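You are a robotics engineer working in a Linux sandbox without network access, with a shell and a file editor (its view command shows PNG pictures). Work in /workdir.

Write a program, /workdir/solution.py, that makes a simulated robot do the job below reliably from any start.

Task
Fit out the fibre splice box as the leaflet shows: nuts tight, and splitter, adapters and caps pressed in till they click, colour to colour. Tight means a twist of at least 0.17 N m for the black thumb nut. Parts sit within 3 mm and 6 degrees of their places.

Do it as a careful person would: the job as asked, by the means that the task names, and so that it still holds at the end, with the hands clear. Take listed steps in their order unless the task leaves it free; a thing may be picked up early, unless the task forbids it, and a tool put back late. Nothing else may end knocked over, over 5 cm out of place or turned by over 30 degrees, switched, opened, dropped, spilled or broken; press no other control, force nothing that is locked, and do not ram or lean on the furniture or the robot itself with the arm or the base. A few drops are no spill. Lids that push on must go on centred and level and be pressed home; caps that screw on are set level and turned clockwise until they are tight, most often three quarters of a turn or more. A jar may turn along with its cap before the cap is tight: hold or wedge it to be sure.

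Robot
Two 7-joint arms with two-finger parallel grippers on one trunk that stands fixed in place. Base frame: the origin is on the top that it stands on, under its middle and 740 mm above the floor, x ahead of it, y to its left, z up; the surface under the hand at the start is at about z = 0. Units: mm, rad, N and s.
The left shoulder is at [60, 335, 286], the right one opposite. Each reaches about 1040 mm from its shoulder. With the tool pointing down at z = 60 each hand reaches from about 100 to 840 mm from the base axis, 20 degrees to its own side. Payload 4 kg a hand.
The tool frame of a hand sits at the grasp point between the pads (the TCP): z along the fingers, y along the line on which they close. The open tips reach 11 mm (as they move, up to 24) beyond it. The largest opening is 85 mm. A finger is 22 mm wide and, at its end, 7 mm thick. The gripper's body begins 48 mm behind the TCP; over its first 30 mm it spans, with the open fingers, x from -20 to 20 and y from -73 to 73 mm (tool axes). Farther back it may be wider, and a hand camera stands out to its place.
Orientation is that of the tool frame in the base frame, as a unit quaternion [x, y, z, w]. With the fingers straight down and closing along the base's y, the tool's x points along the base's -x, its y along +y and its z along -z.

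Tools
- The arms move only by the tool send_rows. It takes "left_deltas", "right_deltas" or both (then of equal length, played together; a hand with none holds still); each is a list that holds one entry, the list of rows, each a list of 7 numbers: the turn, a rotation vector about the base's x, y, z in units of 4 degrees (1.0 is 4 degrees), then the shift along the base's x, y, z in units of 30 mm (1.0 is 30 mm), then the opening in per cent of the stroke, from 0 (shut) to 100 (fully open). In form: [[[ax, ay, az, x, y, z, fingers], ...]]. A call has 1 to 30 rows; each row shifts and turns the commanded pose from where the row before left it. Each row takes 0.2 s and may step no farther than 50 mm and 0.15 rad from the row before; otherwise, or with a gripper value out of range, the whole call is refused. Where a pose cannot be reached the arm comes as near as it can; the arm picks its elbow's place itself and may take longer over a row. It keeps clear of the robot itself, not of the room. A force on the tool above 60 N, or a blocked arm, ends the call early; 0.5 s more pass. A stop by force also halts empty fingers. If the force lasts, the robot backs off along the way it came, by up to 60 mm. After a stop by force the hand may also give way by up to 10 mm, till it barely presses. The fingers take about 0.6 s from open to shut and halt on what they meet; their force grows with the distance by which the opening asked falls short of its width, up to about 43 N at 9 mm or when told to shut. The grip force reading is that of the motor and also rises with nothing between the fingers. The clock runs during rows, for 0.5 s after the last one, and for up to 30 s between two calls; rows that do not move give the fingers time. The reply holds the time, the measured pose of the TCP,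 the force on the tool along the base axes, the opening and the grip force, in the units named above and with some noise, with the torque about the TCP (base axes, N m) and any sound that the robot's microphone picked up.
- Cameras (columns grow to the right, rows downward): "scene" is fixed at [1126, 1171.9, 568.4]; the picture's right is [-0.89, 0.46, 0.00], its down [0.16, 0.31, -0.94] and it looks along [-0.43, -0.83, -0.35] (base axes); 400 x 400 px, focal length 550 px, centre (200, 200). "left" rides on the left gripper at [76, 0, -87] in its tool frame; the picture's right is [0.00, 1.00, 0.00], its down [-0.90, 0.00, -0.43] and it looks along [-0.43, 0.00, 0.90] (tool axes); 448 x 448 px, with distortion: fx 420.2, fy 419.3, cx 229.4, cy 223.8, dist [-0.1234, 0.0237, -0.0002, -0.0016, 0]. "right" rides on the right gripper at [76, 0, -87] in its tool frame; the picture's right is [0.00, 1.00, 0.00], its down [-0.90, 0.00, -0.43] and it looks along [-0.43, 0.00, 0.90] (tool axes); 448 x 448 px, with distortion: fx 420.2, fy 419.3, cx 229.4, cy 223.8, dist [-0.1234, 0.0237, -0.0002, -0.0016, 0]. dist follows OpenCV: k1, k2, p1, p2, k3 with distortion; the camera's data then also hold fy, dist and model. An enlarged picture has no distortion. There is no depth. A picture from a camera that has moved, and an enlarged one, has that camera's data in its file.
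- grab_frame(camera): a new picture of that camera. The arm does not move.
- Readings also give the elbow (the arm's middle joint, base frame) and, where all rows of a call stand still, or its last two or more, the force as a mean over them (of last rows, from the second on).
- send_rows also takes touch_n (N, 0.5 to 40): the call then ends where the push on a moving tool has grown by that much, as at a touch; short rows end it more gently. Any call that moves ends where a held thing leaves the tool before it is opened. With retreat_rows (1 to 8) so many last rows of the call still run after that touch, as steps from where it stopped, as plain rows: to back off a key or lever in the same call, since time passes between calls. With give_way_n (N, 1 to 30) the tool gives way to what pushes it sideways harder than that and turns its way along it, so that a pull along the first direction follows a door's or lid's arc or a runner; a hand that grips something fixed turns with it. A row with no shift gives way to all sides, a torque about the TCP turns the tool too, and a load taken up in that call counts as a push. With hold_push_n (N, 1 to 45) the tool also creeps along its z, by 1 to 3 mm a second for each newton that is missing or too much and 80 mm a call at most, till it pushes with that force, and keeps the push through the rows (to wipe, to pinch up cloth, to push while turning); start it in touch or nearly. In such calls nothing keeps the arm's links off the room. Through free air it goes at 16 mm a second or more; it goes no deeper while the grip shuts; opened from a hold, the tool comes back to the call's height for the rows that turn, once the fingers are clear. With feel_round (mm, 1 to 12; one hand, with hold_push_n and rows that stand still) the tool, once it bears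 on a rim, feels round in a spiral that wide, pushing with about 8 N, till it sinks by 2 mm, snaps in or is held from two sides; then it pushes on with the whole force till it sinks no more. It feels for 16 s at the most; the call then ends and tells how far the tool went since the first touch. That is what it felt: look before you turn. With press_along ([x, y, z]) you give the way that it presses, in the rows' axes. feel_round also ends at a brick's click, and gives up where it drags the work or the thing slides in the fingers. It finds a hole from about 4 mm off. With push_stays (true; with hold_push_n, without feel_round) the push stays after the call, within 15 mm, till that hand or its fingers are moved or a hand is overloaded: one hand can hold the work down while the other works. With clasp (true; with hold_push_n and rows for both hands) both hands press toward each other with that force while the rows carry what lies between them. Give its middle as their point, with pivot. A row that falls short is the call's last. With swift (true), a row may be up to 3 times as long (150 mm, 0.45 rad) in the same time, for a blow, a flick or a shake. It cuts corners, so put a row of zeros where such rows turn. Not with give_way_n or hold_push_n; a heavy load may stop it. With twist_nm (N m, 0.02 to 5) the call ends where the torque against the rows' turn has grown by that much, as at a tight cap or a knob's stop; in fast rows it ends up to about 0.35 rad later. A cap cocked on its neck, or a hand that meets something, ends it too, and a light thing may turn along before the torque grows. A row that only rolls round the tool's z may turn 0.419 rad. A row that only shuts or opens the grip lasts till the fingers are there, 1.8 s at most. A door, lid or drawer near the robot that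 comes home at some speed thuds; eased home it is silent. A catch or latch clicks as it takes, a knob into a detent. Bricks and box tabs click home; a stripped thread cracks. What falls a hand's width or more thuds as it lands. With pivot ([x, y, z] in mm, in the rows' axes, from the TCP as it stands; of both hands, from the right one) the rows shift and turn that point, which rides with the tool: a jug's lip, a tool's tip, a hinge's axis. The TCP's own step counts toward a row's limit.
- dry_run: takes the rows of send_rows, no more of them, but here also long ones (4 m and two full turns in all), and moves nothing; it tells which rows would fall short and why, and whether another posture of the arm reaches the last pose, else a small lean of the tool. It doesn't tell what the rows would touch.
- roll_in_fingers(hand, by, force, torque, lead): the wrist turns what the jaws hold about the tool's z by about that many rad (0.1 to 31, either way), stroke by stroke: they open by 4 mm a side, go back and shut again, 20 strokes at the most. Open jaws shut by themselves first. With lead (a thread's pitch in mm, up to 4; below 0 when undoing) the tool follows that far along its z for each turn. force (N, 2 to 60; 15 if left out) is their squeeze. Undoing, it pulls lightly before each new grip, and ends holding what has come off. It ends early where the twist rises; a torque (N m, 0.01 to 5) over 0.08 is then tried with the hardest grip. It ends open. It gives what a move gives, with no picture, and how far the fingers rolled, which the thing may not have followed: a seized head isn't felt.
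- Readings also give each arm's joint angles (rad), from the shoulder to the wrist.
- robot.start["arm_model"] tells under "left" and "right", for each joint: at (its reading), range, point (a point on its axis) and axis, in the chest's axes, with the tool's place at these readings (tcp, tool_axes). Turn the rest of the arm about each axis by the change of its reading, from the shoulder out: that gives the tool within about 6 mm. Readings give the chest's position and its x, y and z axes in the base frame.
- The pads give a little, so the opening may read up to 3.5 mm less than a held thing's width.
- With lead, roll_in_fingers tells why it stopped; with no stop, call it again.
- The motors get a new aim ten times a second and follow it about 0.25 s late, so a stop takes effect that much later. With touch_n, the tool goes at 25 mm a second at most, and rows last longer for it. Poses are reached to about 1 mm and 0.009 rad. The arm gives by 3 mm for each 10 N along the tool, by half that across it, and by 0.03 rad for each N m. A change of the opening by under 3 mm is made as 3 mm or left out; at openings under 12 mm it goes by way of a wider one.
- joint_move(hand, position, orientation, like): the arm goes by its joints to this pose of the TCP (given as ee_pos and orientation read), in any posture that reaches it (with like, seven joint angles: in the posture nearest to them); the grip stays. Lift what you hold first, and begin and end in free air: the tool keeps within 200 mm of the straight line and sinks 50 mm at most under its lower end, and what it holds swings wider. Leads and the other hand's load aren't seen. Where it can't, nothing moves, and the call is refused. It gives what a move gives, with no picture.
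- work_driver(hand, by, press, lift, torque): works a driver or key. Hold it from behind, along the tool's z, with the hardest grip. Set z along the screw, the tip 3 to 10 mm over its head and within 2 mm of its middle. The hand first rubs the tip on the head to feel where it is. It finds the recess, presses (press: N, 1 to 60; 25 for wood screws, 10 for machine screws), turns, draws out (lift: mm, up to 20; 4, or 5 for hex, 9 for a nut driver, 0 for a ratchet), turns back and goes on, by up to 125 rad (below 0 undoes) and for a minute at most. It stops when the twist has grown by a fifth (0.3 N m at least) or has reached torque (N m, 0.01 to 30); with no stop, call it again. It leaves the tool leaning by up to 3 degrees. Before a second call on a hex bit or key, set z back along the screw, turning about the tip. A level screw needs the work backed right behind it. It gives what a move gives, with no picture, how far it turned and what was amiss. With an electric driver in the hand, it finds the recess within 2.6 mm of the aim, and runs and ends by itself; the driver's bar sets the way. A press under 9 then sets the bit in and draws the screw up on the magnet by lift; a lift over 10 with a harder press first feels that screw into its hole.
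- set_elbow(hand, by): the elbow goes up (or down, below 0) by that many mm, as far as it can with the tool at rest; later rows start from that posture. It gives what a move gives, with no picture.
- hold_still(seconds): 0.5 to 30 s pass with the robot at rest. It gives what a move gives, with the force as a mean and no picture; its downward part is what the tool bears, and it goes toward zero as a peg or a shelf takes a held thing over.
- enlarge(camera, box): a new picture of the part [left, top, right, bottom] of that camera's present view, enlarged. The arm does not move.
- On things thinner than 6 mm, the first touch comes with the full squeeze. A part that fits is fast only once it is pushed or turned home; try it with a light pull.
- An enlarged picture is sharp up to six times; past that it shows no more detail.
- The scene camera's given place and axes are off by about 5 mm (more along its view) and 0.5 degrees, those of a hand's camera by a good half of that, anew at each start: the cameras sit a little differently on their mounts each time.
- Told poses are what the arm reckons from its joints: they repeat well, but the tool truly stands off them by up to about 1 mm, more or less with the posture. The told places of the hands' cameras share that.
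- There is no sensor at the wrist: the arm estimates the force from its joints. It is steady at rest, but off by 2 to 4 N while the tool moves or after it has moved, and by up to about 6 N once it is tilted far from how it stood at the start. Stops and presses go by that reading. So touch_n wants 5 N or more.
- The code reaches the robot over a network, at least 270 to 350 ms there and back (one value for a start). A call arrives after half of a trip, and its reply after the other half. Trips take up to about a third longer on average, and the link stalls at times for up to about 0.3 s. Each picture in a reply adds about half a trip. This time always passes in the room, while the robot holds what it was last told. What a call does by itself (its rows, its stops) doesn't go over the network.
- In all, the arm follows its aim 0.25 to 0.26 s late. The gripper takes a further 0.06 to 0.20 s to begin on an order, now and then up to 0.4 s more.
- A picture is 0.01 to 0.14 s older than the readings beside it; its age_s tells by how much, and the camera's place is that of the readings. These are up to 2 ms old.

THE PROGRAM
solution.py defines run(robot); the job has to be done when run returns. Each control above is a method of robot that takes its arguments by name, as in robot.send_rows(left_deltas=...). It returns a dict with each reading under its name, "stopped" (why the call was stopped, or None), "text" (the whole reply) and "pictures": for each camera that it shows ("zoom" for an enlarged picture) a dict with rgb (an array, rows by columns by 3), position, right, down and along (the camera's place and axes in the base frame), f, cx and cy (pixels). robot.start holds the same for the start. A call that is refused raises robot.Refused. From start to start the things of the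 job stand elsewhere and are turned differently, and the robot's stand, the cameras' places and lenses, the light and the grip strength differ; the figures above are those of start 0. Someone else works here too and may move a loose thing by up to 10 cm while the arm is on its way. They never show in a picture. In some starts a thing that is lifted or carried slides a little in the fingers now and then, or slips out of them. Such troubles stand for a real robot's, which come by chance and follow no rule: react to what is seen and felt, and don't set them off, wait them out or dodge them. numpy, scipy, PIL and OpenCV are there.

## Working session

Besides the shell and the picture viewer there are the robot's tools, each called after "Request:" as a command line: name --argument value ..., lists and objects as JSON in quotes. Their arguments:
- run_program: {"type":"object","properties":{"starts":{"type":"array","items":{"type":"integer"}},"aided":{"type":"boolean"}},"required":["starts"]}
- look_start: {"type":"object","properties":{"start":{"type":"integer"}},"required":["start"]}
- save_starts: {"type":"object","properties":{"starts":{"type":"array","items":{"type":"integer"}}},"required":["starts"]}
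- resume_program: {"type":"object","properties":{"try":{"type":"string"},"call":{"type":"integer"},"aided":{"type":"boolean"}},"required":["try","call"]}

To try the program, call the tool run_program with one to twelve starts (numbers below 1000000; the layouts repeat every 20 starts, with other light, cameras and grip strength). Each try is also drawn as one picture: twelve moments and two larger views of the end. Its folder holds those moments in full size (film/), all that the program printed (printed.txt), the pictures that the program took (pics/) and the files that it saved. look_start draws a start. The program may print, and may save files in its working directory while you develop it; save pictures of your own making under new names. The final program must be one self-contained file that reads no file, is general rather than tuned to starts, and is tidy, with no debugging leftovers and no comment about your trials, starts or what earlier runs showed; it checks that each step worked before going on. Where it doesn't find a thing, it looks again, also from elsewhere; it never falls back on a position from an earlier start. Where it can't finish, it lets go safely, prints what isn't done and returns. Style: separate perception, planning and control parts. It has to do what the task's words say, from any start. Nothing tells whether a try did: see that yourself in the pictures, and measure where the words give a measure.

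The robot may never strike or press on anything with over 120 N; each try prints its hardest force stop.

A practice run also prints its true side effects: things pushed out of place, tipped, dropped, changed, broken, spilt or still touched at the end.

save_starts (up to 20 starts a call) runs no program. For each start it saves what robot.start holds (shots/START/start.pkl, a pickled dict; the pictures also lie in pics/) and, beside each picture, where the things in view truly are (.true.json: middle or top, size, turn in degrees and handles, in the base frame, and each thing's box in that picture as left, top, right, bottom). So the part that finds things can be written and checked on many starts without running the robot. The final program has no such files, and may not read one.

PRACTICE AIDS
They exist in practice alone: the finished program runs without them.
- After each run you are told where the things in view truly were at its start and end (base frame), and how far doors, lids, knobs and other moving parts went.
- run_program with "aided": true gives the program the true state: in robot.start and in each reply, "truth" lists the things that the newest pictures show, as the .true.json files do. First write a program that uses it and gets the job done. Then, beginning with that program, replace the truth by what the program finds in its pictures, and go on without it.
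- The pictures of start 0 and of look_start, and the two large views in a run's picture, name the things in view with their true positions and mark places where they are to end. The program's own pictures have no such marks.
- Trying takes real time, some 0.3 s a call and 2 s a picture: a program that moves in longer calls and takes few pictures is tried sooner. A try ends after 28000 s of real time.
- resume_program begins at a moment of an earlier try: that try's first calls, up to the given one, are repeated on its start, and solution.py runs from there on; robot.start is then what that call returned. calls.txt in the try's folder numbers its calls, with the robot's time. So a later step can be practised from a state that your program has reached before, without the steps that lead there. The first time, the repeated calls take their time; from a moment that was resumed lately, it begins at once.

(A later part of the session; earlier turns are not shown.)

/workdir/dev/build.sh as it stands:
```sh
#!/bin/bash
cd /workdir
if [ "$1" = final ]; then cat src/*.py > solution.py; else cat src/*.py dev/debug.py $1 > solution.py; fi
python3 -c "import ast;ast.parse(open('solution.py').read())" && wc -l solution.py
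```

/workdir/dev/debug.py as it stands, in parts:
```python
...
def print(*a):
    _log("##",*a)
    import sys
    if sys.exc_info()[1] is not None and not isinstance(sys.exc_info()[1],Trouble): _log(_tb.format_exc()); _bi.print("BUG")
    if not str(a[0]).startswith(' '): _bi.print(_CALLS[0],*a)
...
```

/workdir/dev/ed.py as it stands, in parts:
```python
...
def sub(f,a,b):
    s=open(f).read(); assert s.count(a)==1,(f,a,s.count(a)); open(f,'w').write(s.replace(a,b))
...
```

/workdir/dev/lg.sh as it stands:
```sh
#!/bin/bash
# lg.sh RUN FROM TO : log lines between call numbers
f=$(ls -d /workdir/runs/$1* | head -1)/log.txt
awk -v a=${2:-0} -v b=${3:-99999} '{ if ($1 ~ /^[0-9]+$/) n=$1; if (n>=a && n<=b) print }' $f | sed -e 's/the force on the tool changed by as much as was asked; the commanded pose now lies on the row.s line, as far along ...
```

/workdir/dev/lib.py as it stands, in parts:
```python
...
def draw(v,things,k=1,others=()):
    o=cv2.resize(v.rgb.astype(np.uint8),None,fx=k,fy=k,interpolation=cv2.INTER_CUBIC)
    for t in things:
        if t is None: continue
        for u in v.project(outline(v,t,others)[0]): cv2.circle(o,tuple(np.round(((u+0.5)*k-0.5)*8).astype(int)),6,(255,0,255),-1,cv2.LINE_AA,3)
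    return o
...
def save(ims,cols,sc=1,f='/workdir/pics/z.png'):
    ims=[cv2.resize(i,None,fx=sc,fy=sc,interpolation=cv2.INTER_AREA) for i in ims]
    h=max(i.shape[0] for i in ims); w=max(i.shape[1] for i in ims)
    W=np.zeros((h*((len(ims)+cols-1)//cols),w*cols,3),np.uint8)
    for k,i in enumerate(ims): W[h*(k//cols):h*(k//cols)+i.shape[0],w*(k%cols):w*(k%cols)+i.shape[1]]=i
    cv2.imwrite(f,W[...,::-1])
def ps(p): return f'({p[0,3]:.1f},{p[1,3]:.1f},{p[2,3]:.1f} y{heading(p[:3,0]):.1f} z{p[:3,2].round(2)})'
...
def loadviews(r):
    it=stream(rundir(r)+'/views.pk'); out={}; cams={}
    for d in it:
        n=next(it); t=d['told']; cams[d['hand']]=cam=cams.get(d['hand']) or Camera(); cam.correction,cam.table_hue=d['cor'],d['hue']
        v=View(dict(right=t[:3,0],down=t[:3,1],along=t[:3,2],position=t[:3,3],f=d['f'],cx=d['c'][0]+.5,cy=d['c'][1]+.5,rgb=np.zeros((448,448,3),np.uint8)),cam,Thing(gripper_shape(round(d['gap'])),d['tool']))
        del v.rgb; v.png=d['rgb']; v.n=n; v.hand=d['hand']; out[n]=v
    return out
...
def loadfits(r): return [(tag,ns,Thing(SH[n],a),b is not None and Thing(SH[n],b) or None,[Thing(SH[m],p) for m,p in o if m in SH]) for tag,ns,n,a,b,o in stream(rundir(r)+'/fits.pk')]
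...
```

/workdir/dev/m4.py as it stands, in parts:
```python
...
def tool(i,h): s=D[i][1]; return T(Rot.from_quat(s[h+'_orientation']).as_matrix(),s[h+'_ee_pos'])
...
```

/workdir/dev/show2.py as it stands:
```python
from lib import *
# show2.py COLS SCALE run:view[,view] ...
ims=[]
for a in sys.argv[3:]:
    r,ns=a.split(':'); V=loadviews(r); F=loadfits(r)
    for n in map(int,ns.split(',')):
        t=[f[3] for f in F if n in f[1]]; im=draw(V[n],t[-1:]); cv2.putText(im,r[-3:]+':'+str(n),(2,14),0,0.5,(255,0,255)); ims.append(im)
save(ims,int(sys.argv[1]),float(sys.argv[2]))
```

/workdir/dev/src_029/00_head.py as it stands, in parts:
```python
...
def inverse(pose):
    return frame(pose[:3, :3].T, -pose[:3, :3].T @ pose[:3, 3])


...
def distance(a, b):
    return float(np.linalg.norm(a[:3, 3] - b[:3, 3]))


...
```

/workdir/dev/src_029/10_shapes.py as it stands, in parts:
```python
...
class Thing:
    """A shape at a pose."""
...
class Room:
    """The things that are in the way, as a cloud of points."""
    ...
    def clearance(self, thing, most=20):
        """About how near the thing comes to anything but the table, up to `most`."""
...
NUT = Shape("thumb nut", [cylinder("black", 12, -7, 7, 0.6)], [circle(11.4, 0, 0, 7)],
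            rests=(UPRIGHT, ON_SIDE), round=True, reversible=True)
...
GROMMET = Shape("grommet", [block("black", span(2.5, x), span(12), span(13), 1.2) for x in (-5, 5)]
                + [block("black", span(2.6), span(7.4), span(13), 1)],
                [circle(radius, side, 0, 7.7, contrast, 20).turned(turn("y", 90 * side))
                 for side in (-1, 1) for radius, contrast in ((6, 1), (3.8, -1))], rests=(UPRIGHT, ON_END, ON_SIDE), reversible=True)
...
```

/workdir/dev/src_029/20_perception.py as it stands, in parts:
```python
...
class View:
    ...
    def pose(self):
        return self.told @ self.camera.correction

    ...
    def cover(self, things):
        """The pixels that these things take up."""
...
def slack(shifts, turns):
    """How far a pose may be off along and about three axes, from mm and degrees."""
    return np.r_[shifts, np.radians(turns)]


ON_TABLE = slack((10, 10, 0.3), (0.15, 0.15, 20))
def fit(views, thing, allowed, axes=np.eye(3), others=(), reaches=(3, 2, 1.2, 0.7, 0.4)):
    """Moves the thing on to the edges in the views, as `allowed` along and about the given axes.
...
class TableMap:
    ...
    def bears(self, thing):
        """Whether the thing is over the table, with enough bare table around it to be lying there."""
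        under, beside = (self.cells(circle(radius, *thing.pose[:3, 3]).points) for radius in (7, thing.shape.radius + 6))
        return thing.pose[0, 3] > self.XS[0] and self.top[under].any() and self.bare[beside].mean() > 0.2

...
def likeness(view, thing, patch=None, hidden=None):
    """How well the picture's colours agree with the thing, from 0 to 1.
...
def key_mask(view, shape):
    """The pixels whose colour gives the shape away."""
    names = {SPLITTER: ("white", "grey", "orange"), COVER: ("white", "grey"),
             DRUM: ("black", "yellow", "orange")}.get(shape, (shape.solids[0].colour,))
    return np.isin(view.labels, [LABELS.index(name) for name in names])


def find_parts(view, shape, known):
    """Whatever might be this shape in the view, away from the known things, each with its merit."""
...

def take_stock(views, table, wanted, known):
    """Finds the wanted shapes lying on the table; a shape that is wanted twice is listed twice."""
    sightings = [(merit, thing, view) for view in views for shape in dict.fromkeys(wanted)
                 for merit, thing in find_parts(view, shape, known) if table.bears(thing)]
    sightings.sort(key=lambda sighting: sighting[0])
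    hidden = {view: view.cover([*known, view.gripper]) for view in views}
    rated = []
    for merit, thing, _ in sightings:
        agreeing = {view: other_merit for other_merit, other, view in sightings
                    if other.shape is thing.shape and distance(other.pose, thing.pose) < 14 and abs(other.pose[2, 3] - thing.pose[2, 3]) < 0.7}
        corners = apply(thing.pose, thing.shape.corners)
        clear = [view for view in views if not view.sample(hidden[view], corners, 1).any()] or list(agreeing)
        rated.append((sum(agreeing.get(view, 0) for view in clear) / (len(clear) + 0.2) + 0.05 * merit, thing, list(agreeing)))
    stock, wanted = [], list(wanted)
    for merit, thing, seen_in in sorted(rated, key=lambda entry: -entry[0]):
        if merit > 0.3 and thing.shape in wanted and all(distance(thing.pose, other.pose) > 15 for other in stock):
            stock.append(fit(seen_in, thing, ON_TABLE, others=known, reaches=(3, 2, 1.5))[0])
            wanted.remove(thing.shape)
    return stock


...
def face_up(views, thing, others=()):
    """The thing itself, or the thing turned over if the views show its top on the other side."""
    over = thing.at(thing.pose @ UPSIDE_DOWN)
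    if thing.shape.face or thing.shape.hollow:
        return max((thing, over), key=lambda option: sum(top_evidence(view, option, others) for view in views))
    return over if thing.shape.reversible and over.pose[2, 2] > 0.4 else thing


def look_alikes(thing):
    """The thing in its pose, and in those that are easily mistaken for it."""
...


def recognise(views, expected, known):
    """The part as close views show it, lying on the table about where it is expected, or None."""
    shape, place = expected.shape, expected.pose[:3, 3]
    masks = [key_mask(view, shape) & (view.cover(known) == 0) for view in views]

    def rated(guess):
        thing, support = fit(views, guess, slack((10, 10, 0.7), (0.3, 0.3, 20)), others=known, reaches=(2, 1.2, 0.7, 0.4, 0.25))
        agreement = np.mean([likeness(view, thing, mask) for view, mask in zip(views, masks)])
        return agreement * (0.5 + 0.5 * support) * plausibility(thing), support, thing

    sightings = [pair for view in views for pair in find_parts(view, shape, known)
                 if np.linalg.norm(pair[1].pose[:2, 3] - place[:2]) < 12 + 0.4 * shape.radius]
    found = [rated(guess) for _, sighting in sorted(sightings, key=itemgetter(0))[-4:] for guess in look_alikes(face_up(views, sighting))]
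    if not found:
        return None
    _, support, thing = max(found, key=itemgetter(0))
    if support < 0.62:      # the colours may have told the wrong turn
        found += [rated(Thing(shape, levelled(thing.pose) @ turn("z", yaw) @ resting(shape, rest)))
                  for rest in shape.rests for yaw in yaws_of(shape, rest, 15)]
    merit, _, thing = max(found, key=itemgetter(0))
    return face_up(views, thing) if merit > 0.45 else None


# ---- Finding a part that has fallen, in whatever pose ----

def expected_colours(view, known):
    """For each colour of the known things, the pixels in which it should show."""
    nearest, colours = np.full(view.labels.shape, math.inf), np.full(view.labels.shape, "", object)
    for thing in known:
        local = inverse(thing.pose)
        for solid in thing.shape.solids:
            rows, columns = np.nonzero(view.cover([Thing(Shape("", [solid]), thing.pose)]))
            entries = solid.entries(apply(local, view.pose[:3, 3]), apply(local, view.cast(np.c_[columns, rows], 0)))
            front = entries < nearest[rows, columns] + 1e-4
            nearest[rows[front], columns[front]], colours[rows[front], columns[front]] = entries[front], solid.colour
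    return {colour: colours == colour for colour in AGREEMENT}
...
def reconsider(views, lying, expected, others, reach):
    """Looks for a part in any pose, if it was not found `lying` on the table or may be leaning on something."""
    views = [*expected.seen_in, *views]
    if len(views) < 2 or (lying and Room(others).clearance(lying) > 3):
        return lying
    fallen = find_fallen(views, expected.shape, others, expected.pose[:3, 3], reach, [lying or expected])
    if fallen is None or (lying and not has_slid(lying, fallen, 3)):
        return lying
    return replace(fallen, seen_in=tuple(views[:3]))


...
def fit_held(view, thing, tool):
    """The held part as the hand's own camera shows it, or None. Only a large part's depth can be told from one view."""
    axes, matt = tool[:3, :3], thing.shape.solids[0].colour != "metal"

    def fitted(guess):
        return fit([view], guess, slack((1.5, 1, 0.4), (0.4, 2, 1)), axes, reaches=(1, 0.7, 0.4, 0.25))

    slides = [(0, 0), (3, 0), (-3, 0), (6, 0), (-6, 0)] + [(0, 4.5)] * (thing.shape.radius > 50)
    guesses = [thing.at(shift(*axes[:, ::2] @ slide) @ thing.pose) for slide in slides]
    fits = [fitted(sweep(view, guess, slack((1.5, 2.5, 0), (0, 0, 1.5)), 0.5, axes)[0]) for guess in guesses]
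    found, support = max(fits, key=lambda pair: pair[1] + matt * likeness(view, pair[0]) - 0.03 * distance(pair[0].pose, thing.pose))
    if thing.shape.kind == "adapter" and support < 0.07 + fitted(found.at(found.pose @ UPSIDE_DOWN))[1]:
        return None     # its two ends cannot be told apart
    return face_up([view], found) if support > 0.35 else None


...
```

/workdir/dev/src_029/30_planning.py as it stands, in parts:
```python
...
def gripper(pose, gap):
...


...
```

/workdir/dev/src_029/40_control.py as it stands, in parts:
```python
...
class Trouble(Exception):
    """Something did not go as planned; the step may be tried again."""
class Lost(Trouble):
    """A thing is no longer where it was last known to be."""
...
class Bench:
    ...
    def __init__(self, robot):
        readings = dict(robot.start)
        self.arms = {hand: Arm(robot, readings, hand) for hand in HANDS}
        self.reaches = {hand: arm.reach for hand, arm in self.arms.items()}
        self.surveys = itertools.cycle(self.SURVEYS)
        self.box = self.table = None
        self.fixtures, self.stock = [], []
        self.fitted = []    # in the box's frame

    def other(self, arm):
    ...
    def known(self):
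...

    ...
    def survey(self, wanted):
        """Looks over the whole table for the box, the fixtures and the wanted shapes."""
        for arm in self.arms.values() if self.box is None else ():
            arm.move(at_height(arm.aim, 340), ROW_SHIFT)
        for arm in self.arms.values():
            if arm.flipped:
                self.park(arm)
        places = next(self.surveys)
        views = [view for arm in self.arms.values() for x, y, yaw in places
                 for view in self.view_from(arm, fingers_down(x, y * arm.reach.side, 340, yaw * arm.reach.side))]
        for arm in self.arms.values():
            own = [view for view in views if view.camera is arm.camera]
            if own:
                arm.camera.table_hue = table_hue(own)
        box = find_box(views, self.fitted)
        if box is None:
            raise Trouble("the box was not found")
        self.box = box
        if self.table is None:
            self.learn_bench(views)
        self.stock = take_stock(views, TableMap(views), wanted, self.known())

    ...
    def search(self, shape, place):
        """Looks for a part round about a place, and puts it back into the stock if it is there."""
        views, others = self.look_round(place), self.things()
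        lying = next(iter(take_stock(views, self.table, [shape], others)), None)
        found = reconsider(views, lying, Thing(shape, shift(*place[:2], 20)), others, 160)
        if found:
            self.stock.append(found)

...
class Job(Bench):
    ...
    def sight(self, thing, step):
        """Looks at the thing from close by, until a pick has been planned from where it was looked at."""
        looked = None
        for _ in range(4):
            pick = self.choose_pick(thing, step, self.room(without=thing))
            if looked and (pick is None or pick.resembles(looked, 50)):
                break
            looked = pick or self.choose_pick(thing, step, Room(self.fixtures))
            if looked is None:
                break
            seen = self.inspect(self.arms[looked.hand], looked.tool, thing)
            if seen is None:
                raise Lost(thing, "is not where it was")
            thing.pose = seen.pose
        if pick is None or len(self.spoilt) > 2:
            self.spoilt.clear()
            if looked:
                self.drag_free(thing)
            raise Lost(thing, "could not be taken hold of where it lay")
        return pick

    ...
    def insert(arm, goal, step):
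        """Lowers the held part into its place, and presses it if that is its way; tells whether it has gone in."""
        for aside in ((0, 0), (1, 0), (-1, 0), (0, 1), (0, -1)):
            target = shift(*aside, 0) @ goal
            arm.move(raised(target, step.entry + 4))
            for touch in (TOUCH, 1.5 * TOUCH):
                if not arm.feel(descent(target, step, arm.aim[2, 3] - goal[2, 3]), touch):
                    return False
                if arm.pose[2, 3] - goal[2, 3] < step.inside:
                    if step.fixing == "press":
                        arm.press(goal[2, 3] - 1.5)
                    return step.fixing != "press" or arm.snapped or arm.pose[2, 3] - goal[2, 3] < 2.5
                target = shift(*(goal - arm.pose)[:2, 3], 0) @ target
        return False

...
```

View /workdir/pics/z.png

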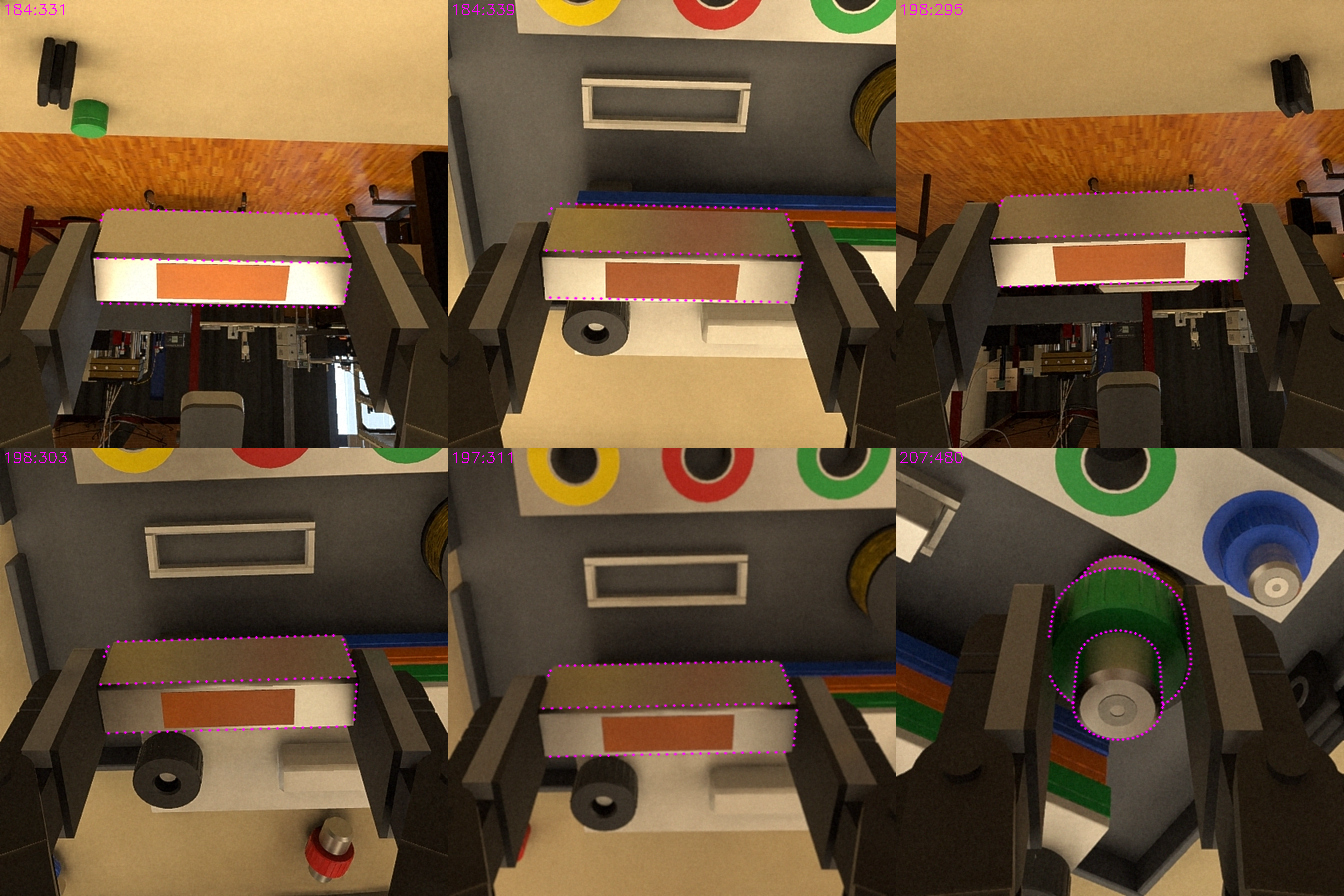

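```bash
cd /workdir/dev; cat > t34.py <<'E'
from lib import *
r='029_start192'; V=loadviews(r); F=loadfits(r)
f=[f for f in F if 325 in f[1]][0]; known=f[4]
for ns,p in (([295,298,301,307,310,313],(566,368)),([295,298,301,307,310,313],(459,273))):
  for n in ns:
    for sh in (NUT,GROMMET):
        print(n,sh.name,[(round(m,2),round(t.pose[2,3],1),t.pose[2,:3].round(1)) for m,t in find_parts(V[n],sh,known) if np.linalg.norm(t.pose[:2,3]-p)<20])
for ns in ([325,328],[332,335],[356,359],[501,504]):
    f=[f for f in F if ns[0] in f[1]][0]; views=[V[n] for n in ns]
    for sh in (NUT,GROMMET):
        t=recognise(views,Thing(sh,f[2].pose),known)
        if t:
            masks=[key_mask(v,sh)&(v.cover(known)==0) for v in views]
            print(ns,sh.name,ps(t.pose),fit(views,t,ON_TABLE,reaches=(0.4,0.25))[1],[likeness(v,t,m) for v,m in zip(views,masks)])
        else: print(ns,sh.name,None)
E
python3 t34.py | grep -v "\[\]$"; python3 show2.py 3 1 029_start192:325,328,342,380,301,298
```

```text
298 thumb nut [(0.63, np.float64(7.0), array([-0., -0.,  1.])), (0.58, np.float64(12.0), array([-0.,  1., -0.]))]
298 grommet [(0.45, np.float64(13.0), array([-0., -0.,  1.])), (0.43, np.float64(7.5), array([-1.,  0., -0.])), (0.38, np.float64(12.0), array([-0.,  1.,  0.]))]
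301 thumb nut [(0.55, np.float64(7.0), array([-0., -0.,  1.])), (0.65, np.float64(12.0), array([ 0.,  1., -0.]))]
301 grommet [(0.72, np.float64(13.0), array([ 0., -0.,  1.])), (0.4, np.float64(7.5), array([-1., -0., -0.])), (0.58, np.float64(12.0), array([ 0.,  1., -0.]))]
295 thumb nut [(0.63, np.float64(7.0), array([-0., -0.,  1.])), (0.63, np.float64(12.0), array([0., 1., 0.]))]
295 grommet [(0.84, np.float64(13.0), array([-0., -0.,  1.])), (0.48, np.float64(7.5), array([-1.,  0.,  0.])), (0.66, np.float64(12.0), array([-0.,  1.,  0.]))]
301 thumb nut [(0.58, np.float64(7.0), array([ 0., -0.,  1.])), (0.58, np.float64(12.0), array([0., 1., 0.]))]
301 grommet [(0.75, np.float64(13.0), array([-0.,  0.,  1.])), (0.39, np.float64(7.5), array([-1., -0., -0.])), (0.65, np.float64(12.0), array([-0.,  1., -0.]))]
[325, 328] thumb nut (564.3,367.9,12.0 y-149.6 z[-0.51  0.86  0.  ]) 0.35398230088495575 [0.7675718849840255, 0.7898183983328372]
[325, 328] grommet (565.4,368.0,13.0 y137.6 z[0. 0. 1.]) 0.614190687361419 [0.9493497604380561, 0.9462517680339463]
[332, 335] thumb nut (564.0,368.8,12.0 y-137.8 z[-0.67  0.74  0.  ]) 0.31601731601731603 [0.7646635997699828, 0.8203125]
[332, 335] grommet (565.6,367.9,13.5 y137.5 z[ 0. -0.  1.]) 0.8586956521739131 [0.9454198473282442, 0.9597859855022437]
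[356, 359] thumb nut (368.7,302.4,6.9 y-0.8 z[-0.  0.  1.]) 0.2518248175182482 [0.773718791064389, 0.690308812452925]
[356, 359] grommet (371.3,300.0,12.6 y18.1 z[-0. -0.  1.]) 0.9337606837606838 [0.9655465037338764, 0.9619105199516325]
[501, 504] thumb nut (530.0,200.1,12.0 y60.4 z[ 0.87 -0.49  0.  ]) 0.7262357414448669 [0.9570552147239264, 0.9596026490066225]
[501, 504] grommet (530.7,200.8,13.3 y164.9 z[ 0. -0.  1.]) 0.16740088105726872 [0.7757863935625458, 0.7648033126293996]
```

View /workdir/pics/z.png

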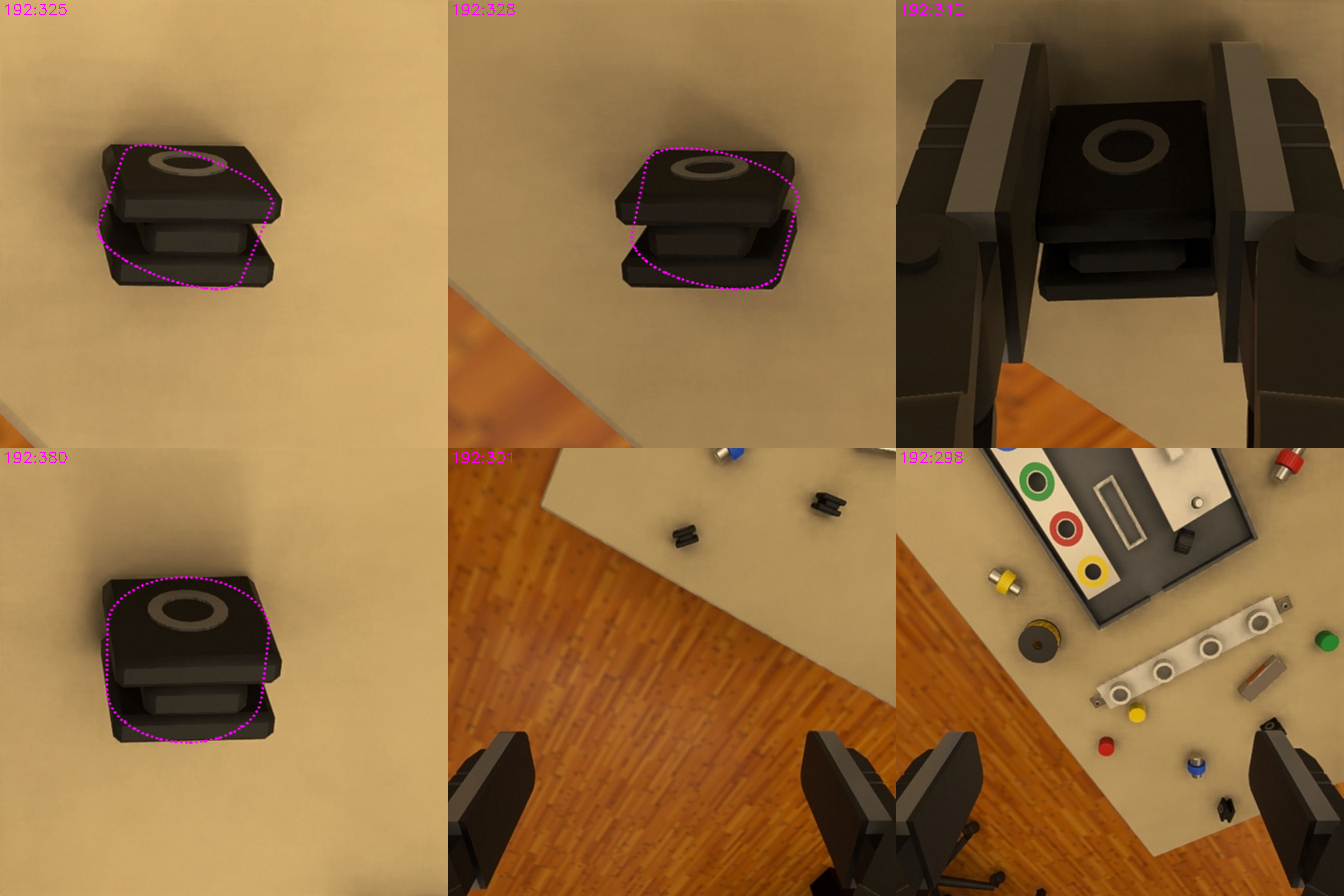

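```bash
cd /workdir/dev; cat ed.py; cat > e.py <<'E'
from ed import *
sub(P,'''def take_stock(views, table, wanted, known):
    """Finds the wanted shapes lying on the table; a shape that is wanted twice is listed twice."""
    sightings = [(merit, thing, view) for view in views for shape in dict.fromkeys(wanted)
                 for merit, thing in find_parts(view, shape, known) if table.bears(thing)]
''','''def take_stock(views, table, wanted, known, mistakes=()):
    """Finds the wanted shapes lying on the table, apart from known mistakes; a shape that is wanted twice is listed twice."""
    sightings = [(merit, thing, view) for view in views for shape in dict.fromkeys(wanted) for merit, thing in find_parts(view, shape, known)
                 if table.bears(thing) and all(wrong.shape is not shape or distance(wrong.pose, thing.pose) > 15 for wrong in mistakes)]
''')
sub(P,'''def recognise(views, expected, known):
    """The part as close views show it, lying on the table about where it is expected, or None."""
    shape, place = expected.shape, expected.pose[:3, 3]
    masks =''','''def best_match(views, shape, place, known):
    """How well the shape matches what close views show lying on the table at a place, and how it lies there."""
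    masks =''')
sub(P,'''    if not found:
        return None
    _, support, thing''','''    if not found:
        return 0, None
    _, support, thing''')
sub(P,'''    merit, _, thing = max(found, key=itemgetter(0))
    return face_up(views, thing) if merit > 0.45 else None
''','''    merit, _, thing = max(found, key=itemgetter(0))
    return merit, face_up(views, thing)


TWINS = {NUT: GROMMET, GROMMET: NUT}    # these look much the same from afar


def recognise(views, expected, known):
    """The expected part, or its twin, as close views show it lying on the table; None if it is not there."""
    merit, thing = best_match(views, expected.shape, expected.pose[:3, 3], known)
    if merit < 0.7 and expected.shape in TWINS:
        twin_merit, twin = best_match(views, TWINS[expected.shape], expected.pose[:3, 3], known)
        if twin_merit > max(merit, 0.5) + 0.15:
            return twin
    return thing if merit > 0.45 else None
''')
sub(P,'''    if len(views) < 2 or (lying and Room(others).clearance(lying) > 3):''','''    if len(views) < 2 or (lying and (lying.shape is not expected.shape or Room(others).clearance(lying) > 3)):''')
sub(P,'''    axes, matt = tool[:3, :3], thing.shape.solids[0].colour != "metal"
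''','''    axes, matt = tool[:3, :3], thing.shape.solids[0].colour != "metal"
    skew = 1 if thing.shape.radius > 25 else 0.15   # the pads set a small part square
''')
sub(P,'slack((1.5, 1, 0.4), (0.4, 2, 1)), axes','slack((1.5, 1, 0.4), (0.4, 2, skew)), axes')
sub(P,'slack((1.5, 2.5, 0), (0, 0, 1.5)), 0.5, axes','slack((1.5, 2.5, 0), (0, 0, 1.5 * skew)), 0.5, axes')
sub(C,'''        self.fitted = []    # in the box's frame
''','''        self.mistakes = []  # parts that were taken to lie where something else lies
        self.fitted = []    # in the box's frame
''')
sub(C,'wanted, self.known())','wanted, self.known(), self.mistakes)')
sub(C,'[shape], others)), None)','[shape], others, self.mistakes)), None)')
sub(C,'''                raise Lost(thing, "is not where it was")
            thing.pose = seen.pose
''','''                raise Lost(thing, "is not where it was")
            if seen.shape is not thing.shape:
                self.mistakes.append(thing)
                self.stock[self.stock.index(thing)] = seen
                raise Trouble(f"what looked like a {thing.shape.name} is a {seen.shape.name}")
            thing.pose = seen.pose
''')
sub(C,'((0, 0), (1, 0), (-1, 0), (0, 1), (0, -1)):','((0, 0), (1, 0), (-1, 0), (0, 1), (0, -1), (1, 1), (-1, -1), (1, -1), (-1, 1)):')
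E
python3 e.py; python3 t34.py | tail -8; cat t11.py
```

```text
P,L,C,S='/workdir/src/20_perception.py','/workdir/src/30_planning.py','/workdir/src/40_control.py','/workdir/src/10_shapes.py'
D='/workdir/dev/debug.py'
def sub(f,a,b):
    s=open(f).read(); assert s.count(a)==1,(f,a,s.count(a)); open(f,'w').write(s.replace(a,b))
def cut(f,a,b,new):
    """replace from the start of a up to (not including) b"""
    s=open(f).read(); assert s.count(a)==1,(a,s.count(a)); i=s.index(a); j=s.index(b,i+len(a)) if b else len(s); open(f,'w').write(s[:i]+new+s[j:])
[325, 328] thumb nut (565.4,368.0,13.0 y137.6 z[0. 0. 1.]) 0.614190687361419 [0.9493497604380561, 0.9462517680339463]
[325, 328] grommet (565.4,368.0,13.0 y137.6 z[0. 0. 1.]) 0.614190687361419 [0.9493497604380561, 0.9462517680339463]
[332, 335] thumb nut (565.6,367.9,13.5 y137.5 z[ 0. -0.  1.]) 0.8586956521739131 [0.9454198473282442, 0.9597859855022437]
[332, 335] grommet (565.6,367.9,13.5 y137.5 z[ 0. -0.  1.]) 0.8586956521739131 [0.9454198473282442, 0.9597859855022437]
[356, 359] thumb nut (371.3,300.0,12.6 y18.1 z[-0. -0.  1.]) 0.9337606837606838 [0.9655465037338764, 0.9619105199516325]
[356, 359] grommet (371.3,300.0,12.6 y18.1 z[-0. -0.  1.]) 0.9337606837606838 [0.9655465037338764, 0.9619105199516325]
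[501, 504] thumb nut (530.0,200.1,12.0 y60.4 z[ 0.87 -0.49  0.  ]) 0.7262357414448669 [0.9570552147239264, 0.9596026490066225]
[501, 504] grommet (530.0,200.1,12.0 y60.4 z[ 0.87 -0.49  0.  ]) 0.7262357414448669 [0.9570552147239264, 0.9596026490066225]
from lib import *
# regression of recognise against what the runs found
n=0; t0=time.time()
for r in sys.argv[1:]:
    V=loadviews(r); F=loadfits(r)
    for tag,ns,a,b,o in F:
        if tag=='rec':
            t=time.time(); c=recognise([V[n] for n in ns],b or a,o); t=time.time()-t; n+=1
            if (c is None)!=(b is None) or c and (distance(b.pose,c.pose)>0.7 or angle_between(b.pose[:3,2],c.pose[:3,2])>3) or t>4:
                print(r,ns,a.shape.name,b and ps(b.pose),c and ps(c.pose),round(t),flush=True)
print(n,(time.time()-t0)/n)
```

```bash
cd /workdir/dev; cat > t35.py <<'E'
import os; os.environ['OMP_NUM_THREADS']=os.environ['OPENBLAS_NUM_THREADS']='1'
from lib import *
cv2.setNumThreads(1)
from multiprocessing import Pool
def one(r):
    V=loadviews(r); out=[]; n=0
    for tag,ns,a,b,o in loadfits(r):
        if tag=='rec' and a.shape in TWINS:
            vs=[V[n] for n in ns]; n+=1
            m=[best_match(vs,s,(b or a).pose[:3,3],o)[0] for s in (a.shape,TWINS[a.shape])]
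            if m[0]<max(m[1],0.5)+0.15 and max(m)>0: out.append(f'{r} {ns} {a.shape.name} {m[0]:.2f} twin {m[1]:.2f}')
            for v in vs: del v.rgb
    return n,out
with Pool(2) as p:
    N=0
    for n,o in p.imap(one,[os.path.basename(d) for a in sys.argv[1:] for d in sorted(glob.glob(f'/workdir/runs/{a}*'))]):
        N+=n
        for x in o: print(x,flush=True)
print(N)
E
timeout 560 python3 t35.py 025 027 028 029
```

```text
027_start163 [527, 530] grommet 0.58 twin 0.41
027_start163 [534, 537] grommet 0.58 twin 0.51
029_start192 [325, 328] thumb nut 0.47 twin 0.77
029_start192 [332, 335] thumb nut 0.46 twin 0.89
029_start192 [356, 359] thumb nut 0.46 twin 0.93
029_start192 [380, 383] thumb nut 0.44 twin 0.93
```

```bash
cd /workdir/dev; timeout 560 python3 t24.py 029
```

```text
029_start207 [608] yellow adapter [-0.4 -0.1  0.3] -> None true None
541
```

```bash
cd /workdir/dev; cat > a.py <<'E'
from lib import *
r='029_start207'; V=loadviews(r)
tag,ns,a,b,o=[f for f in loadfits(r) if f[1]==[608]][0]; v=V[608]; axes=v.gripper.pose[:3,:3]
print(inverse(v.gripper.pose)@a.pose, inverse(v.gripper.pose)@b.pose,sep='\n')
for sk in (1,0.15):
  for t in look_alikes(b)+look_alikes(a): print(sk,fit([v], t, slack((1.5, 1, 0.4), (0.4, 2, sk)), axes, reaches=(1, 0.7, 0.4, 0.25))[1])
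ims=[draw(v,[b])]
for r,n in (('029_start197',371),('029_start194',360),('029_start192',668),('028_start187',355),('028_start190',394)):
    V=loadviews(r); tag,ns,a,b,o=[f for f in loadfits(r) if f[1]==[n]][0]; v=V[n]; c=fit_held(v,a,v.gripper.pose)
    print(r,n,[t and (np.degrees((inverse(v.gripper.pose)@t.pose)[0,0]).round(1),(inverse(v.gripper.pose)@t.pose)[:3,3].round(1)) for t in (a,b,c)]); ims.append(draw(v,[c or b]))
save(ims,3)
E
python3 a.py;  W=200 ./lg.sh 029_start207 560 640 | grep "pick\|##\|recognise\|fallen\|held \|stock\|left the tool" | grep -v "fit fit_held"
```

```text
[[ 0.   -1.    0.    0.05]
 [-1.   -0.   -0.   -0.14]
 [ 0.   -0.   -1.   31.37]
 [ 0.    0.    0.    1.  ]]
[[ 0.   -1.   -0.01 -0.34]
 [-1.   -0.   -0.   -0.25]
 [ 0.    0.01 -1.   31.65]
 [ 0.    0.    0.    1.  ]]
1 0.75
1 0.6790123456790124
1 0.7378640776699029
1 0.7037037037037037
0.15 0.7596153846153846
0.15 0.691358024691358
0.15 0.7475728155339806
0.15 0.691358024691358
029_start197 371 [(np.float64(0.0), array([ 0.8,  0.2, 16.9])), (np.float64(-1.5), array([ 0.7, -0.4, 16.8])), (np.float64(0.0), array([ 0.9, -0. , 16.7]))]
029_start194 360 [(np.float64(0.1), array([ 0.1,  0.4, 18.1])), (np.float64(1.9), array([-0.2,  0.5, 18.2])), (np.float64(0.2), array([-0.1,  0.2, 17.9]))]
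029_start192 668 [(np.float64(-0.3), array([-1. , -0.7, 17.5])), (np.float64(-1.7), array([-1.1, -0.6, 17.6])), (np.float64(-0.2), array([-0.9, -0.3, 17.5]))]
028_start187 355 [(np.float64(-0.4), array([ 0.1, -0. , 17.4])), (np.float64(-1.1), array([-0.4, -0.5, 17.3])), (np.float64(-0.4), array([-0.5, -0.2, 17.3]))]
028_start190 394 [(np.float64(53.8), array([-0.5, -0.5, 23.3])), (np.float64(53.7), array([-0.9, -0.2, 23.4])), None]
   held 563 [-0.4 -0.1 -0.2] [-0.   0.4 -0.2] moved 0.4 0.4 (505.9,215.0,12.0 y-131.7 z[-0.75  0.67 -0.01]) 
567 1244s l 10  [489.2, 283.8, 84.2] F [-1.5, -1.4, -1.1] gap 0.0 29.0 stopped in row 9: the held thing left the tool; the commanded pose is now the measured one
## Trying again: the yellow adapter left the fingers.
   stock [572, 575, 578] 1 [('yellow adapter', [496.0, 224.0, 12.0])]
   recognise [582, 585] yellow adapter [496.  224.4  12.3] (496.1,224.3,11.6 y3.9 z[ 0.07 -1.    0.  ]) 
   pick left  w 24.5 play 14.0 cost 0.0 (495.6,230.8,27.8 y-86.1 z[ 0. -0. -1.])
   held 592 [ 0.3 -0.3 -0.3] [ 0.   0.6 -0. ] moved 0.5 0.6 (496.4,224.0,11.9 y3.9 z[ 0.07 -1.    0.01]) 
   held 601 [-0.3  0.2 -0. ] [-0.  -0.2  0. ] moved 0.3 0.2 (489.4,280.3,109.5 y-0.2 z[-0.   -0.71  0.71]) 
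   held 608 [-0.4 -0.1  0.3] [-0.1  0.8  0.1] moved 0.5 0.8 (488.4,282.1,108.7 y-0.0 z[ 0.   -0.7   0.71]) 
   held 616 [-0.   0.4 -0.1] [ 0.1 -0.3 -0. ] moved 0.4 0.3 (538.6,45.0,92.6 y129.6 z[ 0. -0.  1.]) 
##   DONE yellow adapter 1331
   recognise [637, 640] blue cap [676.7 144.    8.5] (676.4,144.4,8.4 y0.4 z[ 0. -0.  1.]) 
   pick left  w 21 play 14 cost 0.0 (676.4,144.4,27.3 y-59.6 z[-0.  0. -1.])
```

View /workdir/pics/z.png

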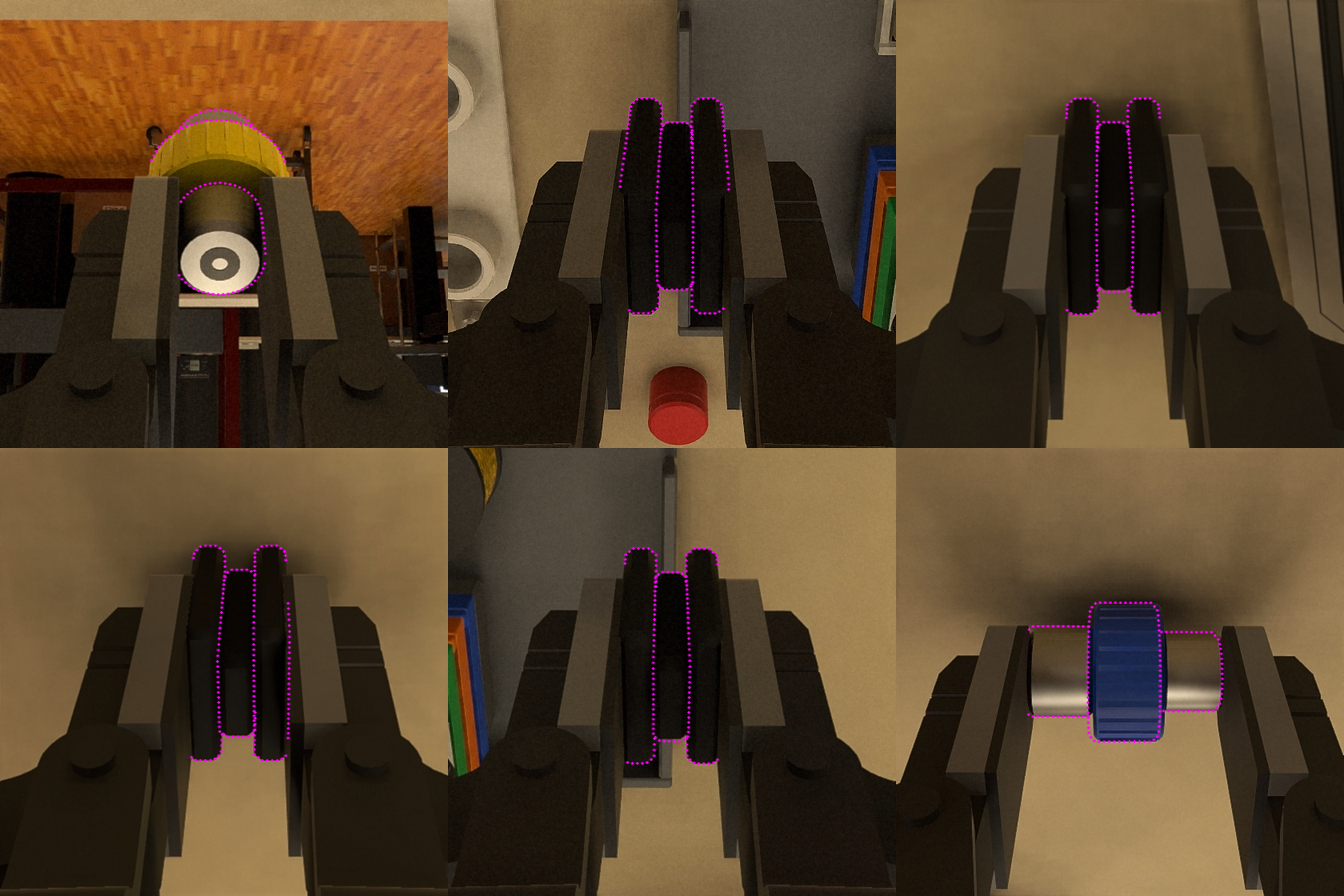

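```bash
cd /workdir; dev/build.sh dev/x_drop.py; cp -r src dev/src_030
```

```text
2319 solution.py
```

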